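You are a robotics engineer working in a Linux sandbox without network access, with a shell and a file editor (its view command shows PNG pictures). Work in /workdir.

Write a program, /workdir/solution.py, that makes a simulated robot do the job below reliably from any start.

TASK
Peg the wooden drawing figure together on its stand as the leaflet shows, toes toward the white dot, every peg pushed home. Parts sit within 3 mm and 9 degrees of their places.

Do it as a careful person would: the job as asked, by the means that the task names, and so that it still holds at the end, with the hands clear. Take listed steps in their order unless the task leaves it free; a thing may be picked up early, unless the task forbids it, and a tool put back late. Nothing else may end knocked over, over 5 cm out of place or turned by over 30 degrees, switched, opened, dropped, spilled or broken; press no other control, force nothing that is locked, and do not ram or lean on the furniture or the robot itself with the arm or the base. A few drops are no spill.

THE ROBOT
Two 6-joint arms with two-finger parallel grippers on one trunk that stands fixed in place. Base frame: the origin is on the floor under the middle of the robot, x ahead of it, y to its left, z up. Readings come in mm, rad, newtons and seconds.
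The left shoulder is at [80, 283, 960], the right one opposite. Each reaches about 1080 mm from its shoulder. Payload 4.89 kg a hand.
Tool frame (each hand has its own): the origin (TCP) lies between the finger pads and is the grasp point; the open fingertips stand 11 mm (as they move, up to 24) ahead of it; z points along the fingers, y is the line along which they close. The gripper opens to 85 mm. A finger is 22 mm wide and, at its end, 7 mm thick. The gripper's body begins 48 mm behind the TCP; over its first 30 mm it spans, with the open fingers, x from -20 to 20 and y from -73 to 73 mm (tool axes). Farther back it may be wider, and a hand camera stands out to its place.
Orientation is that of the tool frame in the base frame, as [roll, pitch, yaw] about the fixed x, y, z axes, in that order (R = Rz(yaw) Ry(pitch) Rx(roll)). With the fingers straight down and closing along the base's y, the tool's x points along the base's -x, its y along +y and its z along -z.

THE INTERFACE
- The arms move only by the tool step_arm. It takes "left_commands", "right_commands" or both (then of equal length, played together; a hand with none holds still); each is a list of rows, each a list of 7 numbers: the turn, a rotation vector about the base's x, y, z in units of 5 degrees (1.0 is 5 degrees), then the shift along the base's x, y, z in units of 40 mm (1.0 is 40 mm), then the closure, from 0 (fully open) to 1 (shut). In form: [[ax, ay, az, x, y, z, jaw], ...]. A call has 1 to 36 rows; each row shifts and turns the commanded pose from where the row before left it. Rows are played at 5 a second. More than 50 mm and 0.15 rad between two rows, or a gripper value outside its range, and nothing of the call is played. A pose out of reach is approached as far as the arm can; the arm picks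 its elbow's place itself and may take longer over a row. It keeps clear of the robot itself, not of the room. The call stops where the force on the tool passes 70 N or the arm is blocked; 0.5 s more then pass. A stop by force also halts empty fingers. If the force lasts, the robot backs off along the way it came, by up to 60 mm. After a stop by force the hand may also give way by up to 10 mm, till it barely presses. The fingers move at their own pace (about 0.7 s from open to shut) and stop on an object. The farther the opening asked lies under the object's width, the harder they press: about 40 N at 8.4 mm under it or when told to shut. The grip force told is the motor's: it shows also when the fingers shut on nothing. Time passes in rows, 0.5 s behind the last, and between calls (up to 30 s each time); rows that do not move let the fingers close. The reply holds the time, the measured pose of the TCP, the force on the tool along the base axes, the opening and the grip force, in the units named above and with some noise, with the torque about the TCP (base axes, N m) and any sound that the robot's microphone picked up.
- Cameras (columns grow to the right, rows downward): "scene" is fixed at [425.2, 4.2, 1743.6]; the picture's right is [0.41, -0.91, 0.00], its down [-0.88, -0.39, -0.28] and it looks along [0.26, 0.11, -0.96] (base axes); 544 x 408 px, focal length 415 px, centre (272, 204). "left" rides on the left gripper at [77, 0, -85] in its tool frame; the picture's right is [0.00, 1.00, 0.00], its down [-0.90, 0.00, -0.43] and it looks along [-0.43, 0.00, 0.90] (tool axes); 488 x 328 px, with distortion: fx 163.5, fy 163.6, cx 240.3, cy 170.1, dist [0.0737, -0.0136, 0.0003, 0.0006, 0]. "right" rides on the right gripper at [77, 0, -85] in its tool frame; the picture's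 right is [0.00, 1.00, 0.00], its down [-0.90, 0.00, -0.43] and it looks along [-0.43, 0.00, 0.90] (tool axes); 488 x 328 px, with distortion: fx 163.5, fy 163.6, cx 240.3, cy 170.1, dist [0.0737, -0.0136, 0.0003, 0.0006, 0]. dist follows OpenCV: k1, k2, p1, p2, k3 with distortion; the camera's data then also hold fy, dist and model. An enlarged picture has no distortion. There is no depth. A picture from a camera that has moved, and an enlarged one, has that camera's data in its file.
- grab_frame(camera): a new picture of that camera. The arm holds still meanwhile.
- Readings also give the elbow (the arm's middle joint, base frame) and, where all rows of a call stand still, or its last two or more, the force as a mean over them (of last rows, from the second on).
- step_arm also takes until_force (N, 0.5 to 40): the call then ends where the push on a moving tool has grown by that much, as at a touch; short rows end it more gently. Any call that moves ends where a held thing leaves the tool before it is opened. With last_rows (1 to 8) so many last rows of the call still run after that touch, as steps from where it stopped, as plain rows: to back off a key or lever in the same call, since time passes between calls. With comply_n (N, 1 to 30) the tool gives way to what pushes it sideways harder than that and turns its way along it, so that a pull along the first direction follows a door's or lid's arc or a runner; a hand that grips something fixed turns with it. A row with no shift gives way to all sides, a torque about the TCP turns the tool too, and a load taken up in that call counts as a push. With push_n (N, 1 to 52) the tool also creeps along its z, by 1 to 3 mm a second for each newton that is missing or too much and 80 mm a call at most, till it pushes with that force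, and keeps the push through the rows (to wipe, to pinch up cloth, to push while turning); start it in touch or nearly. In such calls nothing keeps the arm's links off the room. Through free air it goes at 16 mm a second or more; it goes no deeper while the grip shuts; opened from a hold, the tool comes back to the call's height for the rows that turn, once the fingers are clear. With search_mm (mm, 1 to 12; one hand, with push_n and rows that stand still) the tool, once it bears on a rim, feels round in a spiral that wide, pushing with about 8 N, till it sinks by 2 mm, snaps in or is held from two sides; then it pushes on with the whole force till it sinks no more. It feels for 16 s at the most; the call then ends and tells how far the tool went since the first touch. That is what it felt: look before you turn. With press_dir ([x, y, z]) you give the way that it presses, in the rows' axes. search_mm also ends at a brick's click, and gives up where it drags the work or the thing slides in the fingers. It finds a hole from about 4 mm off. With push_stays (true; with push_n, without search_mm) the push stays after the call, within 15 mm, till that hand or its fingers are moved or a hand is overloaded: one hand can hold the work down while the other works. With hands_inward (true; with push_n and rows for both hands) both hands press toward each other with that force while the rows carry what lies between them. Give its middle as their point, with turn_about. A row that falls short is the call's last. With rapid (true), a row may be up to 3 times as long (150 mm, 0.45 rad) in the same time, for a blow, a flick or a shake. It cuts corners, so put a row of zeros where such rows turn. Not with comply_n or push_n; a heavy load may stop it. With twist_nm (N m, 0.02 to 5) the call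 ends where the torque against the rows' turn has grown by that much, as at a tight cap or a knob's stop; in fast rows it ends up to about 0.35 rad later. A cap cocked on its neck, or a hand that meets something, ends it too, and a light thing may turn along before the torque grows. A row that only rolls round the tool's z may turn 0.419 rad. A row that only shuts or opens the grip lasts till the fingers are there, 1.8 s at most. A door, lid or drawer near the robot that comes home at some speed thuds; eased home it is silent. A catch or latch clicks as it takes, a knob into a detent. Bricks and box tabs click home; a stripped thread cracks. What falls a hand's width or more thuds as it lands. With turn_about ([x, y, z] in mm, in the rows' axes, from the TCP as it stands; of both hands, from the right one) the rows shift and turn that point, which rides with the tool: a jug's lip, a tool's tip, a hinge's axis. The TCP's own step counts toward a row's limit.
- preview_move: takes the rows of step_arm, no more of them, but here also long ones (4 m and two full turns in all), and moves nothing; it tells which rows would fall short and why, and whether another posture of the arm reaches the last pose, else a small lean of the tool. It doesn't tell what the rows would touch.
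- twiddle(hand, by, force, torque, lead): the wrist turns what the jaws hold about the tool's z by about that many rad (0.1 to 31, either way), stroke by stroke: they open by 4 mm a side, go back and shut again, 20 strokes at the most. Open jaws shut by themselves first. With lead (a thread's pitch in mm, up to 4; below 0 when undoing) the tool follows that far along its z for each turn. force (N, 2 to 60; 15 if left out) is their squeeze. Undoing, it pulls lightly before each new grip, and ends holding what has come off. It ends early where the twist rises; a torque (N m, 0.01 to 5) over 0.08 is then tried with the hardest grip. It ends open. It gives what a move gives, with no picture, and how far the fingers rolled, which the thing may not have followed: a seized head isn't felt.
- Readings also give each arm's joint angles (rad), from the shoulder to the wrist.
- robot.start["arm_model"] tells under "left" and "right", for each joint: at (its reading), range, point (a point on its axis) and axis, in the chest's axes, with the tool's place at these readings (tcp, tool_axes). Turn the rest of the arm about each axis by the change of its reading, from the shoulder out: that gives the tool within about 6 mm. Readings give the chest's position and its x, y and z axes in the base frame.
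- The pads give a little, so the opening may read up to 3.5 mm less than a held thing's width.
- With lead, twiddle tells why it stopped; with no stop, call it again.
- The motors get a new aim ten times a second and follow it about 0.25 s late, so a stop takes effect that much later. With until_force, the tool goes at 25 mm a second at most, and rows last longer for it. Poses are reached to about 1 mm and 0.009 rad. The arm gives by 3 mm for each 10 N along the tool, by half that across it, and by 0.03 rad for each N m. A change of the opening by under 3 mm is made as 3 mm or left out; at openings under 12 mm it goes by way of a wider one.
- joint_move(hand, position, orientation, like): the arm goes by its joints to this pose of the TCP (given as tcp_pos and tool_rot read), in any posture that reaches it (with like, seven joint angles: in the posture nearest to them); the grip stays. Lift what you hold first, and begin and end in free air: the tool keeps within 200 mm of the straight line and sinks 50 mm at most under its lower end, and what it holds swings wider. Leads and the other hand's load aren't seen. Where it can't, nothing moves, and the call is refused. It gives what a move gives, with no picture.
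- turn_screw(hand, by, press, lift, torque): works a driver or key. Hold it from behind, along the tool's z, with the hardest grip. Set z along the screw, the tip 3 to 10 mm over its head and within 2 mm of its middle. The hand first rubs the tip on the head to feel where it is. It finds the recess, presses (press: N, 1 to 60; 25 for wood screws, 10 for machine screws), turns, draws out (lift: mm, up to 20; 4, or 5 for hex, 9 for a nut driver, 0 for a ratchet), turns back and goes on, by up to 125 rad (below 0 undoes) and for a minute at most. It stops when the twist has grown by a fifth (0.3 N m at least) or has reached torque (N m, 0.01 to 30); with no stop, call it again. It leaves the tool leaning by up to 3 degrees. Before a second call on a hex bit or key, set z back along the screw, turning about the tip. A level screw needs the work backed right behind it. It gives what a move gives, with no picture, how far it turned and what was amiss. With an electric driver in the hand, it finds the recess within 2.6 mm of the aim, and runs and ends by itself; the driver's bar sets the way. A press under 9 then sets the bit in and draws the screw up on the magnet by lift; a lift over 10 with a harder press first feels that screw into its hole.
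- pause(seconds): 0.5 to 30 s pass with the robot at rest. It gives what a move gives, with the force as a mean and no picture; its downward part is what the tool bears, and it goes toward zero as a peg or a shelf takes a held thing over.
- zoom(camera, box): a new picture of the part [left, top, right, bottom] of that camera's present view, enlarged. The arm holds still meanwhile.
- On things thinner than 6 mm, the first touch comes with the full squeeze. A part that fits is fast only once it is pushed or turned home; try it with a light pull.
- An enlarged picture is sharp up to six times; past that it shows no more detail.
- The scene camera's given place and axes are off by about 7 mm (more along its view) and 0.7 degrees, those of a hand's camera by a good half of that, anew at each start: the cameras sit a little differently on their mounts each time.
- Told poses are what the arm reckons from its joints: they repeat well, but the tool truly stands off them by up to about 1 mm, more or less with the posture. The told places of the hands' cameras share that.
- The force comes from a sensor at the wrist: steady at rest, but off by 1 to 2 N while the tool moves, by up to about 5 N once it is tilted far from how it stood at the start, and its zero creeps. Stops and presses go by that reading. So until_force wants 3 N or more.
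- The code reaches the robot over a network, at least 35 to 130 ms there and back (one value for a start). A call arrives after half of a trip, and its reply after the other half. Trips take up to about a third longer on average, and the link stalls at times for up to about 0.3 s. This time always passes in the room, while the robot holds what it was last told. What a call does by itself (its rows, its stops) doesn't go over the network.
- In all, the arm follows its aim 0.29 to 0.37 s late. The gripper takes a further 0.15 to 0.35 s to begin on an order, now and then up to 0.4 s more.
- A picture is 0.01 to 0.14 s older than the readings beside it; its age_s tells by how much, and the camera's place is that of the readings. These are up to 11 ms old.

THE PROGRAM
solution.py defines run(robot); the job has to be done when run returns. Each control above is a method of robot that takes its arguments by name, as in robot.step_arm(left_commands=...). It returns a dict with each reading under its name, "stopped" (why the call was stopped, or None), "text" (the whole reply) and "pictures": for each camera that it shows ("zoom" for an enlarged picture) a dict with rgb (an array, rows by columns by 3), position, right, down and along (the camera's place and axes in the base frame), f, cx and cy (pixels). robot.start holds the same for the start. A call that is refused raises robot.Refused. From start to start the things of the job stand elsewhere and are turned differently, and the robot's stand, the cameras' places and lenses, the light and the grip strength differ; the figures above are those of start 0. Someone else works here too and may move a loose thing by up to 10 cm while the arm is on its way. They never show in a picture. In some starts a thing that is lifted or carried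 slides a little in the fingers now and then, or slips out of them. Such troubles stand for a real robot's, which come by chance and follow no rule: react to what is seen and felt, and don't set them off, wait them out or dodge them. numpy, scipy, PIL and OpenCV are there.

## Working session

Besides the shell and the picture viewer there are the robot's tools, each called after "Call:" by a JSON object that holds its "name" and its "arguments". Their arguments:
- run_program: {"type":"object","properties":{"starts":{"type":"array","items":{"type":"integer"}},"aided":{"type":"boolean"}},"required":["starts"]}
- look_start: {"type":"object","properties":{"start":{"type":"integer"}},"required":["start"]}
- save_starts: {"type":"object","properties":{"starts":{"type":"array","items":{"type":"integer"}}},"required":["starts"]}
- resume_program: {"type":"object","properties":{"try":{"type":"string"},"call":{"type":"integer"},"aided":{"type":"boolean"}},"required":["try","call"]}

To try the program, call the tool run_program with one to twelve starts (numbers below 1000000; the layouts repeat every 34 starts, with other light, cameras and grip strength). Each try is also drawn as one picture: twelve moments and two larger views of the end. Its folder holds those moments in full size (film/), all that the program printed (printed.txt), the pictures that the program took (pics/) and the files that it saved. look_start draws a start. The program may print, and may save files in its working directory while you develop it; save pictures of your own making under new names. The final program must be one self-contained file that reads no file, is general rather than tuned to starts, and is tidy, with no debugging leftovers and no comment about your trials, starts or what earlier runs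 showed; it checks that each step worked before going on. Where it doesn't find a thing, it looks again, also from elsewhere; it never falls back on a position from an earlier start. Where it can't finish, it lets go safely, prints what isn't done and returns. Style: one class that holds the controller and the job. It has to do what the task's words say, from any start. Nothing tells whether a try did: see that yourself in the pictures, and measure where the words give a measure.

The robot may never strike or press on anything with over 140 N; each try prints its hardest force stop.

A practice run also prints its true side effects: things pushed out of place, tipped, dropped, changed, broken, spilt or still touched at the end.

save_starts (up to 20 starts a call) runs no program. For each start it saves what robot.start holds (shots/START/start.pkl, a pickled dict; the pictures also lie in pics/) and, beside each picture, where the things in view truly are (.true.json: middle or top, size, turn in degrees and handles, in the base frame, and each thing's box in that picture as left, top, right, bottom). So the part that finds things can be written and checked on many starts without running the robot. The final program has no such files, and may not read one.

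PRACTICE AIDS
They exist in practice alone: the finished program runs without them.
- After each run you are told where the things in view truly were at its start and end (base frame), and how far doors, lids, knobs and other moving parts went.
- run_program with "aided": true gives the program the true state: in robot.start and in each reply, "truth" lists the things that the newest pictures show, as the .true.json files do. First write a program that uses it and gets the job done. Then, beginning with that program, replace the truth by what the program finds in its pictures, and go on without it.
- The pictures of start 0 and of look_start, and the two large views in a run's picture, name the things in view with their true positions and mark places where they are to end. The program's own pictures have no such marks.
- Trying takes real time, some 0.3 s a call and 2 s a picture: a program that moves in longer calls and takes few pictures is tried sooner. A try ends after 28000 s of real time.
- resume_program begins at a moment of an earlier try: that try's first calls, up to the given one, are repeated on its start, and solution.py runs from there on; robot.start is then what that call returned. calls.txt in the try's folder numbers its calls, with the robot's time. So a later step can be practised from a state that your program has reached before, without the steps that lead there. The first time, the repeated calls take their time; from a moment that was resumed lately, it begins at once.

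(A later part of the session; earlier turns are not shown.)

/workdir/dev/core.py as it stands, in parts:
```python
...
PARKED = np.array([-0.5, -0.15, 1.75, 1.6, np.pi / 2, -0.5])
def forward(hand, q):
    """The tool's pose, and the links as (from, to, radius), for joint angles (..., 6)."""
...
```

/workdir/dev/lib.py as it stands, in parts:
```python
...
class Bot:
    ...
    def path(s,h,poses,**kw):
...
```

```bash
cd /workdir; cat dev/p6_plan.py
```

```text
    # ------------------------------------------------------------ choosing grips

    def site(self, part, pose, room=None, way_out=Z):
        """A place to take the part from or to bring it to; it comes and goes along way_out."""
        if part.shape.fold == 0 and abs(pose[2, 2]) < 0.98:
            pose = pose @ spin(np.arctan2(pose[2, 1], pose[2, 0]) * Z)
        return SimpleNamespace(poses=pose @ part.shape.turns, way_out=way_out, room=room or self.room(but=[part]))

    def reach_costs(self, hand, holds, site):
        """For each hold: what it costs to have the part so at the site (inf: it can't be done), and in which turn."""
        tools = (site.poses[None] @ holds.tool[:, None]).reshape(-1, 4, 4)
        widths = np.repeat(np.ceil(holds.width / 2) * 2 - 1, len(site.poses))
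        stages = [(0, 0, PLAY), (0, 0, 0), (BACK_OFF, 0, PLAY), (0, LIFT, 0), (12, 0, PLAY), (28, 0, PLAY), (0, 10, 0)]
        first, slack = inverse(hand, tools)
        least = 10.0 * (slack > 0.03)
        for back, lift, play in stages:
            rows = np.flatnonzero(least > TIGHT)
            if not len(rows):
                break
            q, left = inverse(hand, shift(lift * site.way_out) @ tools[rows] @ shift(-back * Z))
            slack[rows] = np.minimum(slack[rows], left)
            least[rows] *= (left > 0.03) & (np.abs(q - first[rows]).max(1) < 0.7)
            for width in np.unique(widths[rows]):
                some = (least[rows] > TIGHT) & (widths[rows] == width)
                if some.any():
                    least[rows[some]] = np.minimum(least[rows[some]], self.clearance(
                        hand, q[some], min(width + play, OPEN), site.room, enough=10.0))
        costs = np.where(least > TIGHT, 3 / np.maximum(least, TIGHT) + ramp(slack, 0.3, 0), np.inf).reshape(-1, len(site.poses))
        return costs.min(1), site.poses[costs.argmin(1)]

    def best_grip(self, part, source, target, holds=None):
        """The cheapest grip in which one hand can take the part at the source, if any, and leave it at the target."""
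        best = SimpleNamespace(part=part, cost=np.inf)
        for first, hand in itertools.product(range(0, len(self.holds[part.kind]), 60), SIDE):
            some = (holds[hand] if holds else self.holds[part.kind])[first:first + 60]
            some = some[some.cost + 0.9 < best.cost]
            if not len(some):
                continue
            picks, sources = self.reach_costs(hand, some, source) if source else (0 * some.cost, some.tool)
            rows = np.flatnonzero(some.cost + picks + 0.4 < best.cost)
            places, targets = self.reach_costs(hand, some[rows], target)
            totals = some.cost[rows] + picks[rows] + places
            if totals.min(initial=np.inf) < best.cost:
                k = totals.argmin()
                best = SimpleNamespace(part=part, cost=totals[k], hand=hand, hold=some[rows[k]], site=target,
                                       source=sources[rows[k]], target=targets[k])
        return best

    def distrust(self, grip):
        """Makes the holds that are like a failed one dearer, so that the next try differs."""
        holds = self.holds[grip.part.kind]
        alike = angle_between(holds.tool[:, :3, 2], grip.hold.tool[:3, 2]) < rad(20)
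        alike &= norm(holds.tool[:, :3, 3] - grip.hold.tool[:3, 3]) < 6
        self.holds[grip.part.kind] = repriced(holds, 1.5 * alike)

    def hold_costs(self, part, site):
        """For each hand, what each of the holds costs at the site."""
        batches = np.array_split(self.holds[part.kind], len(self.holds[part.kind]) // 200 + 1)
        return {hand: np.concatenate([self.reach_costs(hand, holds, site)[0] for holds in batches]) for hand in SIDE}

    def usable_holds(self, part, site):
        """For each hand, the holds in which it can have the part at the site."""
        return {hand: repriced(self.holds[part.kind], costs) for hand, costs in self.hold_costs(part, site).items()}

    def ways_to_rest(self, part, target):
        """The ways in which the part can rest on its way to the target, if any; the best first.

        For each: the direction that points up, a cost for unsteadiness, and the holds in which it can go on.
        """
        shape, holds = part.shape, self.holds[part.kind]
        gaps = np.array([ground_gaps(shape, holds, up) for up in shape.rests])
        clear = gaps > TIGHT
        laying = np.select([clear, gaps + FALL > TIGHT], [REGRIP, REGRIP + 4 * FALL], np.inf)
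        unsteady = np.array([0 if lies_steady(shape, up) else 40 if abs(up[2]) > 0.75 else 4 for up in shape.rests])
        direct = self.hold_costs(part, target) if target else {hand: 0 * holds.cost for hand in SIDE}
        indirect = np.inf
        for _ in range(3):
            onward = holds.cost + np.minimum(np.minimum(*direct.values()), indirect)
            prices = unsteady + np.where(clear, onward, np.inf).min(1)
            indirect = (prices[:, None] + laying).min(0)
        return [(shape.rests[k], unsteady[k],
                 {hand: repriced(holds[clear[k]], np.minimum(direct[hand], indirect)[clear[k]]) for hand in SIDE})
                for k in np.argsort(prices) if np.isfinite(prices[k])]

    def handy(self):
        """The place on the table that both hands reach in the most ways."""
        return np.array([700, self.board[1, 3], self.table])

    def resting_places(self, part, up, count):
        """Up to count poses in which the part could rest so, and the room round each; handy ones come oftener."""
        spots = apply(self.board, grid(np.arange(-140, 111, 10), np.arange(-350, 351, 10), [0]))
        points = np.concatenate([apply(body.T, body.shape.skin) for body in without(part, self.bodies())])
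        space = cKDTree(points[:, :2]).query(spots[:, :2])[0] - 0.6 * part.shape.radius
        odds = np.clip(space, 0, 40) ** 2 * np.exp(-norm(spots - self.handy()) / 150) + 1e-9
        poses = spin(self.random.uniform(0, 2 * np.pi, (count, 1)) * Z) @ swing(up, Z) @ shift(-part.shape.centre)
        height = ((part.shape.centre - part.shape.corners) @ up).max()
        poses = shift(self.random.choice(spots, count, p=odds / odds.sum()) + height * Z) @ poses
        spaces = cKDTree(points).query(apply(poses, part.shape.skin[::3]))[0].min(1)
        return zip(poses[spaces > 10], spaces[spaces > 10])

    def plan_rest(self, part, source, holds, target=None):
        """A grip that lays the part down somewhere else, so that it can best go on from there; or None."""
        room, options = self.room(but=[part]), []
        for fall, (up, unsteady, onward) in itertools.product((0, FALL), self.ways_to_rest(part, target)):
            least = 4 * fall + unsteady + min(some.cost.min(initial=np.inf) for some in onward.values())
            fitting = {hand: some[ground_gaps(part.shape, some, up) + fall > TIGHT][:60] for hand, some in holds.items()}
            for pose, space in self.resting_places(part, up, 120 * any(map(len, fitting.values()))):
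                if sum(cost < least + 15 for cost, _, _ in options) > 7:
                    break
                grip = self.best_grip(part, source, self.site(part, shift(fall * Z) @ pose, room), fitting)
                if np.isfinite(grip.cost):
                    later = min(self.best_grip(part, None, self.site(part, pose, room), onward).cost, 200)
                    grip.stays = not (fall or unsteady)
                    options.append((grip.cost + 4 * fall + unsteady + later + 30 / space, len(options), grip))
        return min(options)[2] if options else None

    def plan_detour(self, part, target):
        """A grip that gets the part, or one that is in its way, into a better place; or None."""
        source = self.site(part, part.T)
        grip = self.plan_rest(part, source, self.usable_holds(part, source), target)
        neighbours = sorted(without(part, self.loose), key=lambda other: norm(middle(other) - middle(part)))
        for count, other in enumerate(neighbours[:3 * (grip is None)], 1):
            cleared = self.site(part, part.T, self.room(but=[part, *neighbours[:count]]))
            if grip is None and any(map(len, self.usable_holds(part, cleared).values())):
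                source = self.site(other, other.T)
                grip = self.plan_rest(other, source, self.usable_holds(other, source))
        return grip

    def strokes(self, part, way, length):
        """Batches of level strokes in which shut fingers shove the part that way, or drag it by its top.

        For each: the tool's poses at the start, their costs, the length, and whether it is a drag.
        """
        skin, centre, balls = apply(part.T, part.shape.skin), middle(part), gripper_balls(0)
        ways = grid(rad([0, 7, 20, 40]), rad(range(0, 360, 45)), rad(range(0, 360, 90)))
        lean, azimuth, roll = ways[(ways[:, 0] > 0) | (ways[:, 1] == 0)].T
        axes = np.c_[way, cross(way, Z), -Z]
        tools = spin(lean[:, None] * bearing(azimuth)) @ frame(axes) @ spin(roll[:, None] * Z)
        top = skin[(skin[:, 2] - 0.05 * norm(skin - centre)).argmax()]
        rolls = part.shape.fold == 0
        for ahead in (7, 0, -4):
            costs = 2 - 0.25 * ahead + 6 * (lean + tools[:, :3, 2] @ way) + 2 * np.abs(np.sin(roll))
            costs += 8 * rolls * abs(way @ part.T[:3, 2])
            starts = shift(top + HOVER * Z - ahead * way) @ tools @ shift(-fingertip(0) * Z)
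            yield starts[lean < 0.2], costs[lean < 0.2], 2 * min(length, ahead + 8) if rolls else length, True
        skin, fingers = (skin - centre) @ axes, apply(tools, balls[:, :3]) @ axes + balls[:, 3:] * [1, 0, 1]
        in_line, lowest = skin[np.abs(skin[:, 1]) < 7], fingers[..., 2].max(1)
        for depth in skin[:, 2].max() - np.array([1.7, 4.5, 9.7, 13.7]):
            bite = depth - in_line[:, 2].min()
            if bite > 2.5:
                working = fingers[..., 2] > lowest[:, None] - bite
                places = np.c_[in_line[:, 0].min() - HOVER - np.where(working, fingers[..., 0], -np.inf).max(1),
                               -(working * fingers[..., 1]).sum(1) / working.sum(1), depth - lowest]
                costs = 6 * ramp(bite, 8, 0) + 3 * lean + 20 * (tools[:, :3, 2] @ way < -0.4)
                yield shift(centre + places @ axes.T) @ tools, costs, length + HOVER, False

    def best_stroke(self, part, way, length, rooms):
        """The cheapest of the strokes that a hand can make; rooms: with the part and without it."""
        best = SimpleNamespace(cost=np.inf)
        stages = [(0, lift, 0) for lift in (0, 10, 25, 2 * LIFT)] + [(0.3, 0, 1), (0.6, 0, 1), (1, 0, 1), (1, LIFT, 1)]
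        for (starts, costs, span, drags), hand in itertools.product(self.strokes(part, way, length), SIDE):
            first, least = inverse(hand, starts)[0], 10.0 * (costs < best.cost)
            for share, lift, room in stages:
                q, slack = inverse(hand, shift(share * span * way + (lift - 2 * drags * room) * Z) @ starts)
                least *= (slack > 0.03) & (np.abs(q - first).max(1) < 0.7)
                rows = least > TIGHT
                if rows.any():
                    least[rows] = np.minimum(least[rows], self.clearance(hand, q[rows], 0, rooms[room], enough=10.0))
            totals = np.where(least > TIGHT, costs + 2 / np.maximum(least, TIGHT), np.inf)
            if totals.min() < best.cost:
                best = SimpleNamespace(cost=totals.min(), hand=hand, start=starts[totals.argmin()], way=span * way,
                                       drags=drags)
        return best

    def plan_push(self, part):
        """A stroke that takes the part farther from other things, or nearer to the middle of the board."""
        skin, rooms = apply(part.T, thinned(part.shape.skin, 3)), (self.room(), self.room(but=[part]))
        others, options = self.room(but=[part, *self.racks]).cloud.fine, []
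        for way in bearing(rad(np.arange(0, 360, 15) + self.random.uniform(0, 15))):
            lengths = np.arange(0, STROKE + 1, 5)
            path = skin + lengths[:, None, None] * way
            gaps = others.query(path)[0].min(1)
            free = (gaps > min(gaps[0] - 1, 5)) & (path[..., 2] > ground(self.board, self.stand, path, -2) - 2.5).all(1)
            free &= path[..., 0].mean(1) > min(self.board[0, 3] + AROUND_BOARD[0, 0] + 20, skin[:, 0].mean() - 1)
            free = np.minimum.accumulate(free) & (lengths > 12)
            if free.any():
                spaces = rooms[1].cloud.fine.query(path[free])[0].min(1)
                costs = norm(path[free].mean(1) - self.handy()) / 10 - 0.7 * np.minimum(spaces, 18)
                options.append((costs.min(), lengths[free][costs.argmin()], way))
        best = SimpleNamespace(cost=np.inf)
        for cost, length, way in sorted(options, key=lambda option: option[0]):
            if cost < best.cost:
                stroke = self.best_stroke(part, way, length, rooms)
                stroke.cost += cost + self.random.uniform(0, 2)
                best = min(best, stroke, key=lambda one: one.cost)
        return best

    def open_sockets(self, kind, parent):
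        """Where on the figure parts of a kind are still missing: (the parts that take the pegs, the pose)."""
        parents, facing = self.pegged(parent), self.pegged("stand", "chest")[-1].T
        if kind == "pelvis":
            sockets = [(parents, astride(parents, facing))]
        else:
            numbers = (1, 2) if kind == "upper arm" else (0, 1) if kind == "foot" else (0,)
            mouths = [(body, body.T @ body.shape.sockets[k]) for body in parents for k in numbers]
            sockets = [([body], frame((swing(facing[:3, 2], mouth[:3, 2]) @ facing)[:3, :3], mouth[:3, 3]))
                       for body, mouth in mouths]
        return [(bodies, T) for bodies, T in sockets
                if all(norm(body.T[:3, 3] - T[:3, 3]) > 10 for body in self.pegged(kind))]

    def choose(self, kind, parent):
        """The part of this kind to take next, its socket and the grip, such that its twin gets in, too.

        A chest or a hand that cannot be brought there the right way round is pegged in anyhow and turned later.
        """
        parts, sockets = [part for part in self.loose if part.kind == kind], self.open_sockets(kind, parent)
        sources, options = [self.site(part, part.T) for part in parts], []
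        for (i, part), (j, (parents, socket)) in itertools.product(enumerate(parts), enumerate(sockets)):
            target, later = self.site(part, socket, way_out=socket[:3, 2]), 0
            grip = self.best_grip(part, sources[i], target)
            if kind in ("chest", "hand") and not np.isfinite(grip.cost):
                target.poses, later = socket @ ANY_TURN, 10
                grip = self.best_grip(part, sources[i], target)
            grip.parents, grip.site, grip.place = parents, target, socket
            if len(parts) == len(sockets) == 2 and np.isfinite(grip.cost):
                twin, other = parts[1 - i], sockets[1 - j][1]
                beside = self.site(twin, other, self.room(but=parts, extra=[thing(kind, socket)]), other[:3, 2])
                later += min(self.best_grip(twin, sources[1 - i], beside).cost, 20)
            options.append((min(grip.cost, 60) + later, len(options), grip))
        return min(options)[2]

    def grip_in_place(self, part, place):
        """A grip in which a part of the figure can be brought from how it sits to the place."""
        source, target = (self.site(part, pose, way_out=place[:3, 2]) for pose in (part.T, place))
        grips = []
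        for turn in part.shape.turns:
            source.poses, target.poses = part.T @ turn[None], place @ turn[None]
            grips.append(self.best_grip(part, source, target))
        grip = min(grips, key=lambda one: one.cost)
        if not np.isfinite(grip.cost):
            raise Setback(f"there is no way to grip the {part.kind} in the figure")
        grip.parents, grip.place = part.grip.parents, place
        return grip
```

```bash
cd /workdir; sed -n 1,330p dev/p7_job.py
```

```text
    # ------------------------------------------------------------ close looks

    def eye(self, hand):
        return (self.tool(hand) @ self.mount(hand))[:3, 3]

    def close_up(self, hand, bodies, around=None, within=45.0, margin=10.0, most=2):
        """A picture of the bodies, or of as much of them as lies so near to the point around."""
        points = np.concatenate([apply(body.T, thinned(body.shape.skin, 5)) for body in bodies])
        if around is not None:
            points = points[norm(points - around) < within]
        return self.photo(hand, (points[:, None] + margin * np.r_[np.eye(3), -np.eye(3)]).reshape(-1, 3), 6.0, most)

    def go_and_watch(self, hand, targets, axis, subjects, good=(), tried=(), distances=(150, 200, 270), steep=0.35):
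        """Takes the camera to where it sees the targets from the side of the axis.

        The new view is to add most to the good views, and to be none of the tried ones over again.
        """
        centre = (targets.min(0) + targets.max(0)) / 2
        spots = grid(rad(np.arange(0, 360, 15)), rad([5, 17, 30, 43, 58]), distances)
        ways = bearing(spots[:, 0], spots[:, 1])
        eyes = centre + spots[:, 2:] * ways
        knowledge = (np.eye(3) - ways[:, :, None] * ways[:, None]) * (distances[0] / spots[:, 2, None, None]) ** 2
        for way in (unit(view.T[:3, 3] - centre) for view in good):
            knowledge += np.eye(3) - np.outer(way, way)
        costs = np.sqrt(np.trace(inv(knowledge + 0.05 * np.eye(3)), axis1=1, axis2=2)) * (1.2 if good else 0.2)
        for view in tried:
            costs += 4 * ramp(angle_between(ways, view.T[:3, 3] - centre), rad(40), rad(20))
        costs += 2 * (ways @ axis - steep) ** 2 + 1.5 * ramp(eyes[:, 2] - self.table, 110, 60)
        other = OTHER[hand]
        costs += 2.5 * (sight_clearance(eyes, targets, *arm_balls(other, self.joints(other), self.gap(other))) < 0.5).mean(1)
        tree = self.room(but=subjects).cloud.coarse
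        lines = centre + np.linspace(0.15, 1, 40)[:, None] * (eyes - centre)[:, None]
        costs += 1.5 * ramp(tree.query(lines, distance_upper_bound=10)[0].min(1), 10, 3)
        roomy = tree.query(eyes, distance_upper_bound=50)[0] > 40
        keep = np.argsort(costs + 9 * ~roomy + 2 * ramp(norm(eyes - [60, 420 * SIDE[hand], 960]), 950, 1100))[:150]
        return self.go_to_first(hand, self.vantages(hand, eyes[keep], costs[keep], targets, (0, -22, 22), self.gap(hand))[0], 14)

    def carried_by(self, body):
        """The body and all of the figure that rests on it."""
        bodies = [body]
        for other in self.figure[1:]:
            if any(among(parent, bodies) for parent in other.grip.parents):
                bodies.append(other)
        return bodies

    def play_in_figure(self, shifts=1.5):
        """For fit: how the stand may slide, and how each part may wobble on its peg."""
        groups = [(self.figure, leeway([0.1, 0.1, 0.3], [shifts, shifts, 0.6]), ORIGIN)]
        for body in self.figure[1:]:
            bodies = [one for one in self.carried_by(body) if (one.kind in LEG_PARTS) == (body.kind in LEG_PARTS)]
            aside = 1.0 if body.kind == "pelvis" else 0.2
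            turns = [0.7, 0.7, 0.01 if body.shape.fold == 0 else 2.5 if body.kind in ("chest", "hand") else 0.7]
            groups.append((bodies, leeway(turns, [aside, aside, 0.3], body.T[:3, :3]), ORIGIN))
        return groups

    def fit_scene(self, views, part, turns=3.0, shifts=1.5, reaches=(4, 3, 2, 1.5, 1, 0.7, 0.5)):
        """Fits the figure and one more part to the views; the first view sets the frame."""
        fit(self.play_in_figure() + [loosely(part, turns, shifts)], views, reaches, self.bodies(),
            [([view], leeway(0.08, 0.7)) for view in views[1:]])

    def rated(self, bodies, views, within):
        """How much the views speak for the bodies as they stand, and these poses."""
        met, seen = sum(evidence(body, views, bodies + self.loose + self.racks, within).sum(0) for body in bodies)
        return met - 0.6 * (seen - met), [body.T for body in bodies]

    def held_part(self, hand):
        """The part in the hand, at its present pose."""
        part, seat = self.held[hand]
        part.T = self.tool(hand) @ seat
        return part

    def note_seat(self, hand):
        part = self.held[hand][0]
        self.held[hand] = (part, inv(self.tool(hand)) @ part.T)

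    def find_in_hand(self, grip, views):
        """Fits the held part to the views; it counts as having slid only where they speak clearly for that."""
        part, tool = self.held_part(grip.hand), self.tool(grip.hand)
        if self.gap(grip.hand) < 3:
            raise Setback(f"the {part.kind} slipped out of the {grip.hand} hand")
        group, before = ([part], leeway([3, 6, 3], [2, 0.5, 2], tool[:3, :3]), grip.hold.contact), part.T

        def rated():
            met, seen = evidence(part, views, self.bodies(), 0.5).sum(0)
            slid = norm(apply(part.T, part.shape.corners) - apply(before, part.shape.corners)).max()
            return met - 0.6 * (seen - met) - 14 * ramp(slid, 1.5, 4), met / (seen + 5), part.T

        found = [rated()]
        fit([group], views, (3, 2, 1.5, 1, 0.7), self.bodies())
        found.append(rated())
        if found[1][1] < 0.6:
            for turn, x, z in grid(rad(np.r_[-80:81:10]), (-6, 0, 6), (-5, 0, 5, 10)):
                if abs(turn) + np.hypot(x, z) / 10 < 1.5:
                    twist = np.r_[turn * tool[:3, 1], tool[:3, :3] @ [x, 0, z]]
                    part.T = nudged(before, twist, point(before, grip.hold.contact))
                    fit([group], views, (3.5, 2.5, 1.5, 1), self.bodies())
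                    found.append(rated())
        part.T = max(found[:1] + [entry for entry in found if entry[1] > 0.35], key=lambda entry: entry[0])[2]
        self.note_seat(grip.hand)
        self.log("held", grip, views, before)

    # ------------------------------------------------------------ taking and leaving

    def roomy_opening(self, grip, tool):
        """The opening that leaves the fingers most room at this pose of the tool, both inside and out."""
        room, q = self.room(but=[grip.part]), inverse(grip.hand, tool @ shift(-np.outer([0, 10, 25], Z)))[0]
        openings = np.minimum(grip.hold.width + np.array([16, 12, 9, 7, PLAY]), OPEN)
        outside = np.array([self.clearance(grip.hand, q, opening, room).min() for opening in openings])
        return openings[np.argmax(outside > np.minimum(outside.max() - 0.3, (openings - grip.hold.width) / 2))]

    def go_before(self, grip):
        """Takes the open hand to where its straight way to the part begins."""
        hand, goal = grip.hand, grip.part.T @ grip.hold.tool
        opening = self.roomy_opening(grip, goal)
        self.travel(OTHER[hand], PARKED)
        if self.gap(hand) > opening + 3:
            self.set_fingers(hand, opening)
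        self.travel(hand, inverse(hand, goal @ shift(-BACK_OFF * Z))[0])
        self.set_fingers(hand, opening)
        self.rest()

    def get_hold(self, grip):
        """Goes straight to the part and shuts the fingers on it; if that fails, draws back and tells so."""
        hand, part, opening = grip.hand, grip.part, self.gap(grip.hand)
        goal = part.T @ grip.hold.tool
        back_off = goal @ shift(-BACK_OFF * Z)
        self.arrive(hand, back_off)
        blocked = self.line(hand, goal, 6, until_force=5)
        if not blocked:
            self.arrive(hand, goal)
            self.set_fingers(hand, 0)
            self.rest()
        if blocked or not -4.5 < self.gap(hand) - grip.hold.width < 2.5 or self.gap(hand) < 3:
            self.log("miss", blocked, self.gap(hand), grip.hold.width)
            self.distrust(grip)
            self.set_fingers(hand, max(opening, self.gap(hand) + PLAY))
            self.line(hand, back_off, 8)
            return False
        self.held[hand], self.grip = (part, inv(self.tool(hand)) @ part.T), grip
        return True

    def shows(self, hand, part, turns, shifts, reaches):
        """Fits the loose part to a close look; tells whether that bears it out."""
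        view = self.close_up(hand, [part])
        self.log("before", part)
        fit([loosely(part, turns, shifts)], [view], reaches, self.bodies())
        met, seen = evidence(part, [view], self.bodies(), 0.6)[0]
        self.log("look", part, view, met / (seen + 5))
        return met > 0.72 * (seen - 5)

    def take(self, grip):
        """Picks the part up, after a look whether it is still there."""
        hand, part = grip.hand, grip.part
        part.T = grip.source
        self.go_before(grip)
        if not self.shows(hand, part, 2, 1, (2, 1.5, 1, 0.7)) and norm(middle(part) - self.doubted) > 3:
            self.doubted = middle(part)
            self.lose(part)
            raise Setback(f"the {part.kind} is not where it was")
        if not self.get_hold(grip):
            self.lose(part)
            raise Setback(f"the {hand} hand did not get hold of the {part.kind}")
        self.forget(part)
        if self.line(hand, shift(LIFT * Z) @ self.tool(hand), 5):
            raise Setback(f"the {part.kind} could not be lifted")

    def lose(self, part):
        self.forget(part)
        self.last_seen.append(middle(part))

    def carry(self, grip):
        """Brings the held part to over its target; if it has slid on the way, the target is chosen anew."""
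        hand, room = grip.hand, self.room()
        for _ in range(3):
            seat = self.held[hand][1]
            q, slack = inverse(hand, shift(np.outer([45, 32, LIFT], grip.site.way_out)) @ grip.target @ inv(seat))
            roomy = (slack > 0.05) & (self.clearance(hand, q, self.gap(hand), room, self.load(hand)) > 8)
            self.travel(hand, q[roomy.argmax() if roomy.any() else -1])
            self.rest()
            self.find_in_hand(grip, [self.close_up(hand, [self.held_part(hand)], margin=14)])
            if self.sits_as_planned(grip):
                return
            again = self.best_grip(grip.part, None, grip.site, self.present_hold(grip))
            if not np.isfinite(again.cost):
                break
            grip.hold, grip.target = again.hold, again.target
        raise Setback(f"the {grip.part.kind} has slid too far in the fingers")

    def sits_as_planned(self, grip):
        change = grip.hold.tool @ self.held[grip.hand][1]
        return norm(turn_between(np.eye(4), change)) < rad(7) and norm(point(change, grip.hold.contact) - grip.hold.contact) < 3

    def present_hold(self, grip):
        """The one way in which the part is held now, for each hand's list of holds."""
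        holds, seat = self.holds[grip.part.kind][:1].copy(), self.held[grip.hand][1]
        holds[0] = inv(seat), self.gap(grip.hand) + 0.5, point(inv(seat), point(inv(grip.hold.tool), grip.hold.contact)), 0
        return {grip.hand: holds, OTHER[grip.hand]: holds[:0]}

    def let_go(self, grip):
        hand = grip.hand
        self.held_part(hand)
        self.set_fingers(hand, self.roomy_opening(grip, self.tool(hand)))
        self.held[hand] = None
        self.line(hand, self.tool(hand) @ shift(-BACK_OFF * Z), 6)
        self.rest()

    def lay_down(self, grip):
        """Puts the held part down at the grip's target, on the board."""
        self.carry(grip)
        hand, part = grip.hand, grip.part
        goal = grip.target @ inv(self.held[hand][1])
        self.arrive(hand, shift(6 * Z) @ goal, 8)
        self.line(hand, shift(0.2 * Z) @ goal, 1.5, until_force=3)
        self.let_go(grip)
        self.loose.append(part)
        if not grip.stays or not self.shows(hand, part, 6, 3, (4, 3, 2, 1, 0.7)):
            self.lose(part)

    def push_clear(self, part):
        """Pushes a part that cannot be gripped where it lies into the open, with shut fingers."""
        stroke = self.plan_push(part)
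        if not np.isfinite(stroke.cost):
            self.lose(part)
            raise Setback(f"there is no way to grip the {part.kind}")
        self.log("PUSH", part.kind, stroke.hand, stroke.drags, stroke.way.round(), stroke.start[:3, 2:].T.round(1).tolist())
        hand, above = stroke.hand, shift(2 * LIFT * Z)
        self.travel(OTHER[hand], PARKED)
        self.set_fingers(hand, 0)
        self.travel(hand, inverse(hand, above @ stroke.start)[0])
        self.arrive(hand, above @ stroke.start)
        self.lose(part)
        blocked = self.line(hand, stroke.start, 6, until_force=5)
        if stroke.drags:
            self.line(hand, shift(-(HOVER + 1.5) * Z) @ stroke.start, 1, until_force=3)
            self.line(hand, shift(stroke.way) @ self.tool(hand), 2, push_n=4)
        elif not blocked:
            self.line(hand, shift(stroke.way) @ stroke.start, 3, until_force=8)
        self.line(hand, above @ self.tool(hand), 6)

    # ------------------------------------------------------------ pegging

    def look_at_joint(self, grip, hands):
        centre = self.socket(grip)[:3, 3] + 8 * grip.site.way_out
        return [self.close_up(hand, self.figure + [grip.part], centre, *((45, 8, 2) if hand == grip.hand else (85, 8, 4)))
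                for hand in hands]

    def socket(self, grip):
        """Where the part belongs, by the present poses of the parts that take it."""
        place = grip.parents[0].T @ grip.offset
        return place if len(grip.parents) == 1 else astride(grip.parents, place)

    def misfit(self, grip):
        """How the part stands off its socket: sideways at the peg's tip, outward, and turned."""
        off = inv(self.socket(grip)) @ grip.part.T
        turn = angle_between(off[:3, 2], Z) if grip.part.shape.fold == 0 else norm(turn_between(np.eye(4), off))
        return norm(point(off, -PEG * Z)[:2]), off[2, 3], turn

    def sight(self, grip):
        """Measures the held part against its socket, from as many sides as it takes."""
        hand, part, watcher = grip.hand, self.held_part(grip.hand), OTHER[grip.hand]
        socket = self.socket(grip)
        views = useful = self.look_at_joint(grip, [hand])
        for _ in range(3):
            if not self.go_and_watch(watcher, apply(socket, JOINT), socket[:3, 2], grip.parents, useful, views[1:]):
                break
            views = views + self.look_at_joint(grip, [watcher])
            self.find_in_hand(grip, views)
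            self.fit_scene(views, part)
            self.note_seat(hand)
            scene = self.bodies() + [part]
            proofs = [sum(evidence(body, views, scene, 0.5) for body in bodies) for bodies in ([part], grip.parents)]
            good = [(proof[:, 0] > 12) & (proof[:, 0] > 0.55 * proof[:, 1]) for proof in proofs]
            useful = list(itertools.compress(views, good[0] & good[1]))
            self.log("sight", grip, views, proofs)
            rays = unit(np.array([view.T[:3, 3] for view in views]) - socket[:3, 3])
            if all(norm(cross(rays[some][:, None], rays[some])).max(initial=0) > 0.5 for some in good):
                return
        if len(views) > 1 and not good[1].any():
            self.figure_in_doubt = True
        if not any(view.hand == watcher for view in useful):
            raise Setback(f"the {part.kind} and its hole cannot be made out")

    def seated(self, grip):
        """The tool's pose at which the held part is in its socket."""
        return self.socket(grip) @ inv(self.held[grip.hand][1])

    def measure(self, grip):
        """Fits the held part and the figure anew, from where the cameras are."""
        self.rest()
        part = self.held_part(grip.hand)
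        views = self.look_at_joint(grip, [grip.hand, OTHER[grip.hand]])
        self.fit_scene(views, part, 2, 1)
        self.note_seat(grip.hand)
        self.log("depth", grip, views)

    def feel_in(self, grip):
        """Lets the wrist feel a foot's square peg into its sharp-edged slot, and push it down."""
        hand = grip.hand
        self.arrive(hand, shift((PEG + 0.6) * Z) @ self.seated(grip), 5)
        self.rest()
        unloaded = self.force(hand)
        self.note(self.robot.step_arm(**{hand + "_commands": [[0, 0, 0, 0, 0, 0, 1]] * 3},
                                      push_n=8, search_mm=2, press_dir=[0, 0, -1]))
        self.ease_off(hand, unloaded)

    def push_home(self, grip):
        """Pushes the held part into its socket; if its peg is not well in then, draws it back and tells so."""
        hand, axis = grip.hand, self.socket(grip)[:3, 2]
        beyond, forces = (0.9, [4]) if grip.part.kind in ARM_PARTS else (1.6, [4, 8])
        self.arrive(hand, shift((PEG + 2.5) * axis) @ self.seated(grip), 5)
        for force in forces:
            if grip.part.kind == "foot" and force == 4:
                self.feel_in(grip)
            else:
                self.line(hand, shift(-beyond * axis) @ self.seated(grip), 1.6, until_force=force)
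            self.measure(grip)
            aside, out, _ = self.misfit(grip)
            if aside > 1.8 or not 0.9 < out < 7:
                break
        if aside < 1.8 and -1.5 < out < 5.5:
            return True
        self.line(hand, shift((LIFT - max(out, 0)) * axis) @ self.tool(hand), 3)
        return False

    def skew(self, trunk):
        """How far the pelvis or the chest is turned away from facing as the stand does."""
        across = self.stand.T[:2, :2].T @ trunk.T[:2, 0]
        return np.arctan(across[1] / across[0])
```

```bash
cd /workdir; sed -n 331,650p dev/p7_job.py; cat dev/debug.py
```

```text
    def square_up(self, grip):
        """With the held part pegged in, turns the pelvis or the chest to face as the stand does."""
        if grip.part.kind not in ("pelvis", "chest", *ARM_PARTS):
            return
        trunk = (self.pegged("chest") + [grip.part])[0]
        for _ in range(2):
            self.log("square", np.degrees(self.skew(trunk)))
            if not rad(1) < abs(self.skew(trunk)) < rad(12) or self.lean() > UPRIGHT:
                break
            motion = nudged(np.eye(4), np.r_[-self.skew(trunk) * Z, 0, 0, 0], trunk.T[:3, 3])
            self.line(grip.hand, motion @ self.tool(grip.hand), 1.5)
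            move(self.carried_by(trunk), motion)
            self.measure(grip)

    def peg_in(self, grip):
        """Brings the held part to the figure, pegs it in and lets go."""
        hand, part = grip.hand, grip.part
        self.carry(grip)
        grip.offset, part.reseats = inv(grip.parents[0].T) @ grip.target, 0
        for _ in range(3):
            self.arrive(hand, shift(17 * grip.site.way_out) @ self.seated(grip), 8)
            self.sight(grip)
            if self.needs_straightening():
                self.figure_in_doubt = True
                raise Setback("the figure leans")
            at_rest = [body.T for body in self.figure]
            if self.push_home(grip):
                return self.leave_in_figure(grip, at_rest)
        raise Setback(f"the {part.kind} does not go into its hole")

    def leave_in_figure(self, grip, at_rest):
        """Lets go of the pegged part and sees how it sits.

        All may stay as it is, or the figure may spring back to the poses at_rest and the part drop home.
        """
        part, bodies, found = grip.part, self.figure + [grip.part], []
        self.square_up(grip)
        self.let_go(grip)
        views = self.look_at_joint(grip, [grip.hand, OTHER[grip.hand]])
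        for sprung_back in (False, True):
            if sprung_back:
                put(self.figure, at_rest)
                part.T = self.socket(grip)
            self.fit_scene(views, part)
            found.append(self.rated(bodies, views, 0.5))
        put(bodies, max(found, key=lambda entry: entry[0])[1])
        if part.shape.fold:
            homes = grip.place @ part.shape.turns
            turn = inv(grip.target) @ homes[norm(turn_between(grip.target, homes)).argmin()]
            grip.offset = grip.offset @ turn
        aside, out, _ = self.misfit(grip)
        sureness = match(part, views, self.bodies(), 0.5)
        self.log("seat", grip, views, sureness, found[1][0] - found[0][0])
        self.figure_in_doubt |= sureness < 0.45 or aside > 2.5 or out > 8 or self.needs_straightening()
        part.grip = grip
        self.figure.append(part)
        self.amiss += [] if self.sits_well(part) else [part]

    def sits_well(self, part):
        """Whether the part sits home in its place; for a hand, also whether the chest faces the right way."""
        aside, out, turn = self.misfit(part.grip)
        skews = [abs(self.skew(body)) for body in self.pegged("chest") if part.kind == "hand"]
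        return aside < 2.5 and out < 1.5 and turn < rad(6) and max(skews, default=0) < rad(4)

    def reseat(self, part):
        """Grips a part of the figure that sits amiss, turns it to its place and pushes it home."""
        self.log("RESEAT", part.kind)
        part.reseats += 1
        grip = self.grip_in_place(part, self.socket(part.grip))
        self.log("grip", grip)
        hand, part.T, at_rest = grip.hand, grip.source, [body.T for body in without(part, self.figure)]
        grip.offset, part.grip = inv(grip.parents[0].T) @ grip.target, grip
        self.go_before(grip)
        if not self.get_hold(grip):
            self.figure_in_doubt = True
            raise Setback(f"the {hand} hand did not get hold of the {part.kind} in the figure")
        self.figure, self.amiss = without(part, self.figure), without(part, self.amiss)
        out, axis = self.misfit(grip)[1], grip.site.way_out
        self.line(hand, shift(out * axis) @ self.seated(grip), 3, part.T[:3, 3])
        self.line(hand, shift(-0.7 * axis) @ self.seated(grip), 1.5, until_force=6)
        self.go_and_watch(OTHER[hand], apply(grip.target, JOINT), axis, grip.parents, self.look_at_joint(grip, [hand]))
        self.measure(grip)
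        self.leave_in_figure(grip, at_rest)

    def lean(self):
        """By what angle the figure leans, once it is built up to the pelvis."""
        spine = self.pegged(*SPINE)
        return angle_between(middle(spine[-1]) - self.stand.T[:3, 3], Z) if spine else 0.0

    def needs_straightening(self):
        return self.lean() > UPRIGHT and self.straightenings < 4

    def straighten(self):
        """Grips the leaning figure by its pelvis and sets it upright."""
        self.log("STRAIGHTEN", np.degrees(self.lean()))
        self.straightenings += 1
        pelvis, leaning = self.pegged("pelvis")[0], [body.T for body in self.figure]
        for body in self.figure[1:]:
            if body.kind not in ARM_PARTS:
                move(self.carried_by(body), self.socket(body.grip) @ inv(body.T))
        upright, place = [body.T for body in self.figure], pelvis.T
        put(self.figure, leaning)
        grip = self.grip_in_place(pelvis, place)
        self.log("grip", grip)
        pelvis.T, self.figure_in_doubt = grip.source, True
        self.go_before(grip)
        if self.get_hold(grip):
            self.line(grip.hand, grip.target @ inv(self.held[grip.hand][1]), 1)
            put(self.figure, upright)
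            self.let_go(grip)
            pelvis.T = place

    # ------------------------------------------------------------ checking the figure

    def free_hands(self):
        return [hand for hand in SIDE if self.held[hand] is None]

    def follow_stand(self):
        """Makes sure where the stand is, and moves the figure with it."""
        centre, views = self.stand.T[:3, 3], []
        region = np.stack([centre[:2] - 200, centre[:2] + 200])
        for hand in (self.free_hands() * 4)[:4]:
            self.travel(OTHER[hand], PARKED)
            if self.go_and_watch(hand, centre + 130 * CIRCLE[::4], Z, self.figure, (), views, (330, 400), steep=0.8):
                views.append(self.photo(hand, centre + 180 * CIRCLE, 3.0, 4))
                if match(self.stand, views[-1:], self.figure, 1.2) > 0.6:
                    return
                stand = find_stand(views[-1], region, centre[2])
                if stand is not None:
                    fit([loosely(stand, [0.01, 0.01, 5], [3, 3, 0.01])], views[-1:], (3, 2, 1))
                    move(self.figure, stand.T @ inv(self.stand.T))
        if not views or match(self.stand, views, self.figure, 1.2) < 0.4:
            raise Setback("the stand cannot be made out")

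    def look_over(self, bodies, views, distances):
        """Adds to the views one of the bodies from another side, and fits the figure to them all."""
        points = np.concatenate([apply(body.T, thinned(body.shape.skin, 12)) for body in bodies])
        targets = thinned(points, np.ptp(points, axis=0).max() / 4)
        hands = self.free_hands()[::-1 if len(views) % 2 else 1]
        hand = next((hand for hand in hands if self.go_and_watch(hand, targets, Z, self.figure, views, views, distances)), None)
        if hand:
            views.append(self.close_up(hand, bodies, most=9))

    def fit_figure(self, views):
        fit(self.play_in_figure(), views, (5, 4, 3, 2, 1.5, 1, 0.7), self.bodies(),
            [([view], leeway(0.06, 0.5)) for view in views])

    def fit_leaning(self, views):
        """As fit_figure; if that leaves the trunk ill borne out, also tries the figure leaning this way and that."""
        before = [body.T for body in self.figure]
        self.fit_figure(views)
        if all(match(part, views, self.figure, 0.7) > 0.5 for part in self.pegged(*SPINE)):
            return
        found = [self.rated(self.figure, views, 0.7)]
        for azimuth, lean in rad(grid(range(0, 360, 45), (1.5, 2.8, 4))):
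            put(self.figure[1:], before[1:])
            move(self.figure[1:], nudged(np.eye(4), np.r_[lean * bearing(azimuth), ORIGIN], before[0][:3, 3]))
            fit(self.play_in_figure(), views, (5, 3, 2, 1))
            found.append(self.rated(self.figure, views, 0.7))
        self.log("leaning", *[int(entry[0]) for entry in found])
        put(self.figure, max(found, key=lambda entry: entry[0])[1])
        self.fit_figure(views)

    def is_there(self, part, views):
        """Whether the figure's part shows in the views or, failing that, in close looks from other sides."""
        close = []
        for _ in range(4):
            met, seen = evidence(part, views + close, self.bodies(), 0.7).T
            self.log("there", part.kind, met.round(), seen.round())
            if (met > 0.55 * seen + 10).any() and met.sum() > 0.4 * seen.sum():
                return True
            if len(close) == 3 or met.sum() < 0.2 * (seen.sum() - 150):
                break
            self.look_over([part], close, CLOSE)
            self.fit_figure(views + close)
        return met.sum() > 0.4 * seen.sum()

    def inspect(self):
        """Looks the figure over from several sides; what is not on it any more counts as missing again."""
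        self.follow_stand()
        views, gone = [], []
        for _ in range(3):
            self.look_over(self.figure, views, FAR)
        if len(views) < 2:
            raise Setback("the figure cannot be seen from enough sides")
        self.fit_leaning(views)
        for part in self.figure[:0:-1]:
            if len(self.carried_by(part)) == 1 and not self.is_there(part, views):
                self.figure = without(part, self.figure)
                gone.append(part)
        self.log("inspect", views, gone)
        self.last_seen += [middle(part) for part in gone[:1]]
        self.figure_in_doubt = False
        return views

    def check_hands(self, views):
        """Adds close looks at the figure's hands, which turn freely on their pegs, to the views of the whole."""
        for part in self.pegged("hand"):
            close = []
            for _ in range(2):
                self.look_over([part], close, CLOSE)
            self.fit_figure(views + close)
            self.log("seat", part.grip, close, match(part, close, self.bodies(), 0.5))
            self.amiss += [] if self.sits_well(part) or among(part, self.amiss) else [part]

    def ill_seated(self):
        """The parts of the figure that were seen to sit amiss and still do."""
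        return [part for part in self.amiss if among(part, self.figure) and not self.sits_well(part)]

    def to_reseat(self):
        return [part for part in self.ill_seated() if part.reseats < 3 and len(self.carried_by(part)) == 1]

    # ------------------------------------------------------------ the job

    def next_step(self):
        return next(((kind, parent) for kind, count, parent in STEPS if len(self.pegged(kind)) < count), None)

    def find_missing(self, needed):
        """Looks for parts that went missing; tells whether one of the needed kind is at hand."""
        while self.last_seen:
            around = self.last_seen.pop()
            if self.missing():
                self.search(around)
        for _ in range(3):
            if needed in self.missing():
                self.search()
        return any(part.kind == needed for part in self.loose)

    def add(self, kind, parent):
        """Pegs one part of the kind into the figure, or first puts one where it can be gripped for that."""
        grip = self.choose(kind, parent)
        self.log("grip", grip)
        if np.isfinite(grip.cost):
            self.take(grip)
            self.peg_in(grip)
        elif detour := self.plan_detour(grip.part, grip.site):
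            self.log("detour", detour)
            self.take(detour)
            self.lay_down(detour)
        else:
            self.push_clear(grip.part)

    def put_aside(self, hand):
        """Lays down what the hand holds, if it still holds it."""
        self.rest()
        part = self.held_part(hand)
        if self.gap(hand) < 3:
            self.held[hand] = None
            self.lose(part)
            self.figure_in_doubt |= norm(middle(part)[:2] - self.stand.T[:2, 3]) < 160
            return
        if self.figure_in_doubt:
            self.inspect()
        self.travel(OTHER[hand], PARKED)
        self.find_in_hand(self.grip, [self.close_up(hand, [self.held_part(hand)], margin=14)])
        grip = self.plan_rest(part, None, self.present_hold(self.grip))
        if grip is None:
            raise Setback(f"there is no place to put the {part.kind} down")
        self.lay_down(grip)

    def withdraw(self):
        """Gets both hands empty and out of the way."""
        for hand in SIDE:
            if self.held[hand]:
                self.put_aside(hand)
        for hand in sorted(SIDE, key=lambda one: -norm(self.tool(one)[:2, 3])):
            self.travel(hand, PARKED)

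    def advance(self):
        """Does the next thing that is to do; tells whether nothing is left that can be done."""
        if any(self.held.values()):
            self.withdraw()
        elif self.board is None:
            self.withdraw()
            self.survey(self.calibrate())
        elif self.figure_in_doubt:
            self.inspect()
        elif self.needs_straightening():
            self.straighten()
        elif self.to_reseat():
            self.reseat(self.to_reseat()[0])
        elif self.next_step():
            kind, parent = self.next_step()
            if not self.find_missing(kind):
                self.trouble = f"no {kind} was found"
                return True
            self.add(kind, parent)
        else:
            self.check_hands(self.inspect())
            self.checked = not (self.next_step() or self.needs_straightening() or self.to_reseat())
        return self.checked

    def attempt(self, action):
        """Returns what the action returns; if it goes wrong, tells why and returns False."""
        try:
            return action()
        except (Setback, self.robot.Refused, ValueError, LookupError) as error:
            self.trouble = str(error)
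            self.log("SETBACK", error)
            print(f"Setback at {self.readings['time']:.0f} s: {error}.")
            return False

    def work(self):
        """Builds the figure, taking setbacks as they come, and leaves with empty hands."""
        most_placed, in_vain = 0, 0
        while in_vain < PATIENCE and not self.attempt(self.advance):
            in_vain = 0 if len(self.figure) > most_placed else in_vain + 1
            most_placed = max(most_placed, len(self.figure))
            self.log("step")
        clear = any(self.attempt(self.withdraw) is None for _ in range(3))
        left = [kind for kind, count, _ in STEPS for _ in range(count - len(self.pegged(kind)))]
        left += [f"setting the {part.kind} right" for part in self.ill_seated()]
        left += [job for job, done in (("setting the figure upright", self.lean() < UPRIGHT),
                                       ("the last check", self.checked), ("withdrawing the hands", clear)) if not done]
        print(f"Not done: {', '.join(left)} ({self.trouble})." if left else "The figure stands whole on its stand.")


def run(robot):
    Builder(robot).work()
"""dev harness: records the calls, draws overlays"""
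import os, sys, time, pickle
os.environ['OMP_NUM_THREADS']=os.environ['OPENBLAS_NUM_THREADS']='1'
import numpy as np, cv2
import core
from core import *
cv2.setNumThreads(1)
np.set_printoptions(suppress=True,precision=2,linewidth=170)
def draw(view,bodies,others=(),scale=1,crop=None,reach=None):
    im=view.image.copy(); im[view.free==0]=(im[view.free==0]*.6+[60,0,60]).astype(np.uint8)
    o=np.zeros(2)
    if crop is not None:
        c=project(view,crop[0][None])[0]; h=crop[1]*pixels_per_mm(view,crop[0]); scale=crop[2]/2/h; o=c-h
    im=cv2.warpAffine(im,np.c_[np.eye(2)*scale,-o*scale],(crop[2],crop[2]) if crop is not None else (int(im.shape[1]*scale),int(im.shape[0]*scale)),flags=cv2.INTER_CUBIC)
    for b in bodies:
        rim=outline(b,view,list(bodies)+list(others))
        if rim is None: continue
        off,ql=find_edges(view,rim,max(.7,2/rim.scale)); good=(ql>.15)&(abs(off)<max(1,.35*rim.scale))
        for p,g in zip((project(view,rim.points)-o)*scale,good): cv2.circle(im,(int(p[0]*16),int(p[1]*16)),12,(0,255,255) if g else (255,0,255),-1,cv2.LINE_AA,4)
    return im
def pack(view):
    d=dict(vars(view)); d['image']=cv2.imencode('.png',view.image)[1]; d['free']=cv2.imencode('.png',view.free)[1]; return d
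def unpack(d):
    v=SimpleNamespace(**d); v.image=cv2.imdecode(d['image'],-1); v.free=cv2.imdecode(d['free'],-1); return v
class Counted:
    """robot wrapper: counts the calls, logs them"""
    def __init__(s,robot,n=0): s.r=robot; s.n=n; s.start=robot.start; s.Refused=robot.Refused; s.log=open('calls.log','a')
    def __getattr__(s,k):
        f=getattr(s.r,k)
        def g(**kw):
            s.n+=1; r=f(**kw)
            if k!='zoom': print(s.n,k,{a:(len(v) if a.endswith('commands') else v) for a,v in kw.items()},r.get('time'),*[r.get(h+k) for h in SIDE if h+'_commands' in kw for k in('_tcp_pos','_force','_finger_gap','_tool_rot')],str(r.get('stopped'))[:110],file=s.log,flush=True)
            if r.get('truth'): s.track(r['truth'])
            return r
        return g
    def track(s,truth):
        things=truth['things'] if isinstance(truth,dict) else truth
        known=s.__dict__.setdefault('known',[]); fresh=[]; used=[]
        for t in things:
            k=[u for u in known if u['name']==t['name'] and norm(np.subtract(u['centre'],t['centre']))<2.5 and not any(u is w for w in used)]
            (used.append(k[0]) if k else fresh.append(t))
        for t in fresh:
            k=sorted([u for u in known if u['name']==t['name'] and not any(u is w for w in used)],key=lambda u:norm(np.subtract(u['centre'],t['centre'])))
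            twin=any(w in t['name'] for w in('foot','shin','thigh','arm','hand')) and sum(u['name']==t['name'] for u in known)<2
            if k and not (twin and norm(np.subtract(k[0]['centre'],t['centre']))>120):
                print(s.n,t['name'],k[0]['centre'],'->',t['centre'],'tilt',t['tilt'],'yaw',t['yaw'],file=open('truth.log','a')); k[0].update(t); used.append(k[0])
            else: known.append(dict(t)); used.append(known[-1]); print(s.n,'NEW',t['name'],t['centre'],file=open('truth.log','a'))
class P(pickle.Pickler):
    def persistent_id(s,o):
        for k,v in KIT.items():
            if o is v: return k
        if isinstance(o,SimpleNamespace) and hasattr(o,'cloud'): return 'room'
class U(pickle.Unpickler):
    def persistent_load(s,k): return KIT.get(k)
def checkpoint(b,tag):
    d={k:v for k,v in vars(b).items() if k not in('robot','holds')}
    P(open(f'ck_{tag}.pkl','wb')).dump((d,b.robot.n if b.robot else 0)); print('ck',tag,b.robot.n,file=open('ck.txt','a'))
def restore(robot,path,cls=None):
    d,n=U(open(path,'rb')).load(); b=(cls or Builder).__new__(cls or Builder); vars(b).update(d)
    b.robot=Counted(robot,n) if robot else None
    return b
```

```bash
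cd /workdir; awk 'length>120 {print FILENAME":"FNR": "length}' dev/p[1-9]_*.py; grep -h -B1 -A1 "fell short" runs/02[6-9]_*/log.txt | grep -c "fell short"; python - <<'E'
import sys; sys.path.insert(0,'dev')
from core import *
print(forward('left',PARKED)[0][:3,3], forward('right',PARKED)[0][:3,3])
E
cat dev/sub.py; python -m pyflakes --version; python -m pycodestyle --version; python -c "import threadpoolctl" ; for d in runs/02[4-9]_*; do n=$(grep -c "fell short" $d/log.txt 2>/dev/null); [ "$n" != 0 ] && echo $d $n; done
```

```text
dev/p1_geometry.py:225: 133
dev/p2_arm.py:120: 126
dev/p2_arm.py:129: 121
dev/p2_arm.py:131: 123
dev/p2_arm.py:155: 124
dev/p3_vision.py:211: 133
dev/p4_survey.py:91: 129
dev/p4_survey.py:132: 123
dev/p5_robot.py:213: 124
dev/p5_robot.py:302: 122
dev/p5_robot.py:445: 121
dev/p6_plan.py:29: 128
dev/p6_plan.py:107: 121
dev/p7_job.py:31: 125
dev/p7_job.py:37: 129
dev/p7_job.py:192: 128
dev/p7_job.py:197: 123
dev/p7_job.py:226: 124
dev/p7_job.py:245: 122
dev/p7_job.py:470: 128
2
[ 500.13062966  507.75227258 1126.78149538] [ 500.13062966 -507.75227258 1126.78149538]
def sub(f,*pairs):
    s=open(f).read()
    for a,b in pairs:
        assert s.count(a)==1,(f,a,s.count(a)); s=s.replace(a,b)
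    open(f,'w').write(s)
def between(f,a,b,new):
    s=open(f).read(); assert s.count(a)==1,(f,a,s.count(a)); i=s.index(a); j=s.index(b,i) if b else len(s)
    open(f,'w').write(s[:i]+new+s[j:])
runs/024_start10 1
runs/025_start5
runs/028_start49 1
runs/029_start42 1
python3.13: No module named pyflakes
python3.13: No module named pycodestyle
Traceback (most recent call last):
  File "<string>", line 1, in <module>
    import threadpoolctl
ModuleNotFoundError: No module named 'threadpoolctl'
```

```bash
cd /workdir; cat runs/02[5-9]_*/log.txt | grep SETBACK | sed -E 's/^[0-9]+ t[0-9]+ +//' | sed -E 's/(left|right)/H/g' | cut -c1-110 | sort | uniq -c | sort -rn | head -50
```

```text
     16 SETBACK RuntimeError there is no way to grip the shin
      9 SETBACK there is no place to put the waist down
      6 SETBACK RuntimeError no place
      3 SETBACK RuntimeError the H hand did not get hold of the foot
      2 SETBACK the hand is not where it was
      2 SETBACK the beret is not where it was
      2 SETBACK RuntimeError the pelvis is not where it was
      2 SETBACK RuntimeError the hand and its hole cannot be made out
      2 SETBACK RuntimeError the foot is not where it was
      2 SETBACK RuntimeError the H arm was stopped on its way: stopped in row 7 (H hand): the held thing H the tool; t
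      2 SETBACK RuntimeError the H arm fell short of its goal
      1 SETBACK the waist does not go into its hole
      1 SETBACK the shin is not where it was
      1 SETBACK the neck is not where it was
      1 SETBACK the hand and its hole cannot be made out
      1 SETBACK the H hand did not get hold of the neck
      1 SETBACK the H arm was stopped on its way: stopped in row 7 (H hand): the held thing H the
      1 SETBACK the H arm was stopped on its way: stopped in row 36 (H hand): the held thing H th
      1 SETBACK the H arm was stopped on its way: stopped in row 24 (H hand): the held thing H th
      1 SETBACK the H arm was stopped on its way: stopped in row 16 (H hand): the held thing H 
      1 SETBACK the H arm was stopped on its way: stopped in row 14 (H hand): the held thing H th
      1 SETBACK the H arm was stopped on its way: stopped in row 12 (H hand): the held thing H th
      1 SETBACK RuntimeError the waist is not where it was
      1 SETBACK RuntimeError the upper arm and its hole cannot be made out
      1 SETBACK RuntimeError the shin and its hole cannot be made out
      1 SETBACK RuntimeError the neck is not where it was
      1 SETBACK RuntimeError the head is not where it was
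      1 SETBACK RuntimeError the hand is not where it was
      1 SETBACK RuntimeError the H hand did not get hold of the thigh
      1 SETBACK RuntimeError the H arm was stopped: stopped in row 4 (H hand): the force on the tool passed its limit 
      1 SETBACK RuntimeError the H arm was stopped on its way: stopped in row 9 (H hand): the held thing H the tool; t
      1 SETBACK RuntimeError the H arm was stopped on its way: stopped in row 6 (H hand): the held thing H the tool; t
      1 SETBACK RuntimeError the H arm was stopped on its way: stopped in row 29 (H hand): the held thing H the tool; 
      1 SETBACK RuntimeError the H arm was stopped on its way: stopped in row 23 (H hand): the held thing H the tool; 
      1 SETBACK RuntimeError the H arm was stopped on its way: stopped in row 21 (H hand): the held thing H the tool; 
      1 SETBACK RuntimeError the H arm was stopped on its way: stopped in row 18 (H hand): the held thing H the tool; 
      1 SETBACK RuntimeError the H arm was stopped on its way: stopped in row 10 (H hand): the held thing H the tool; 
```

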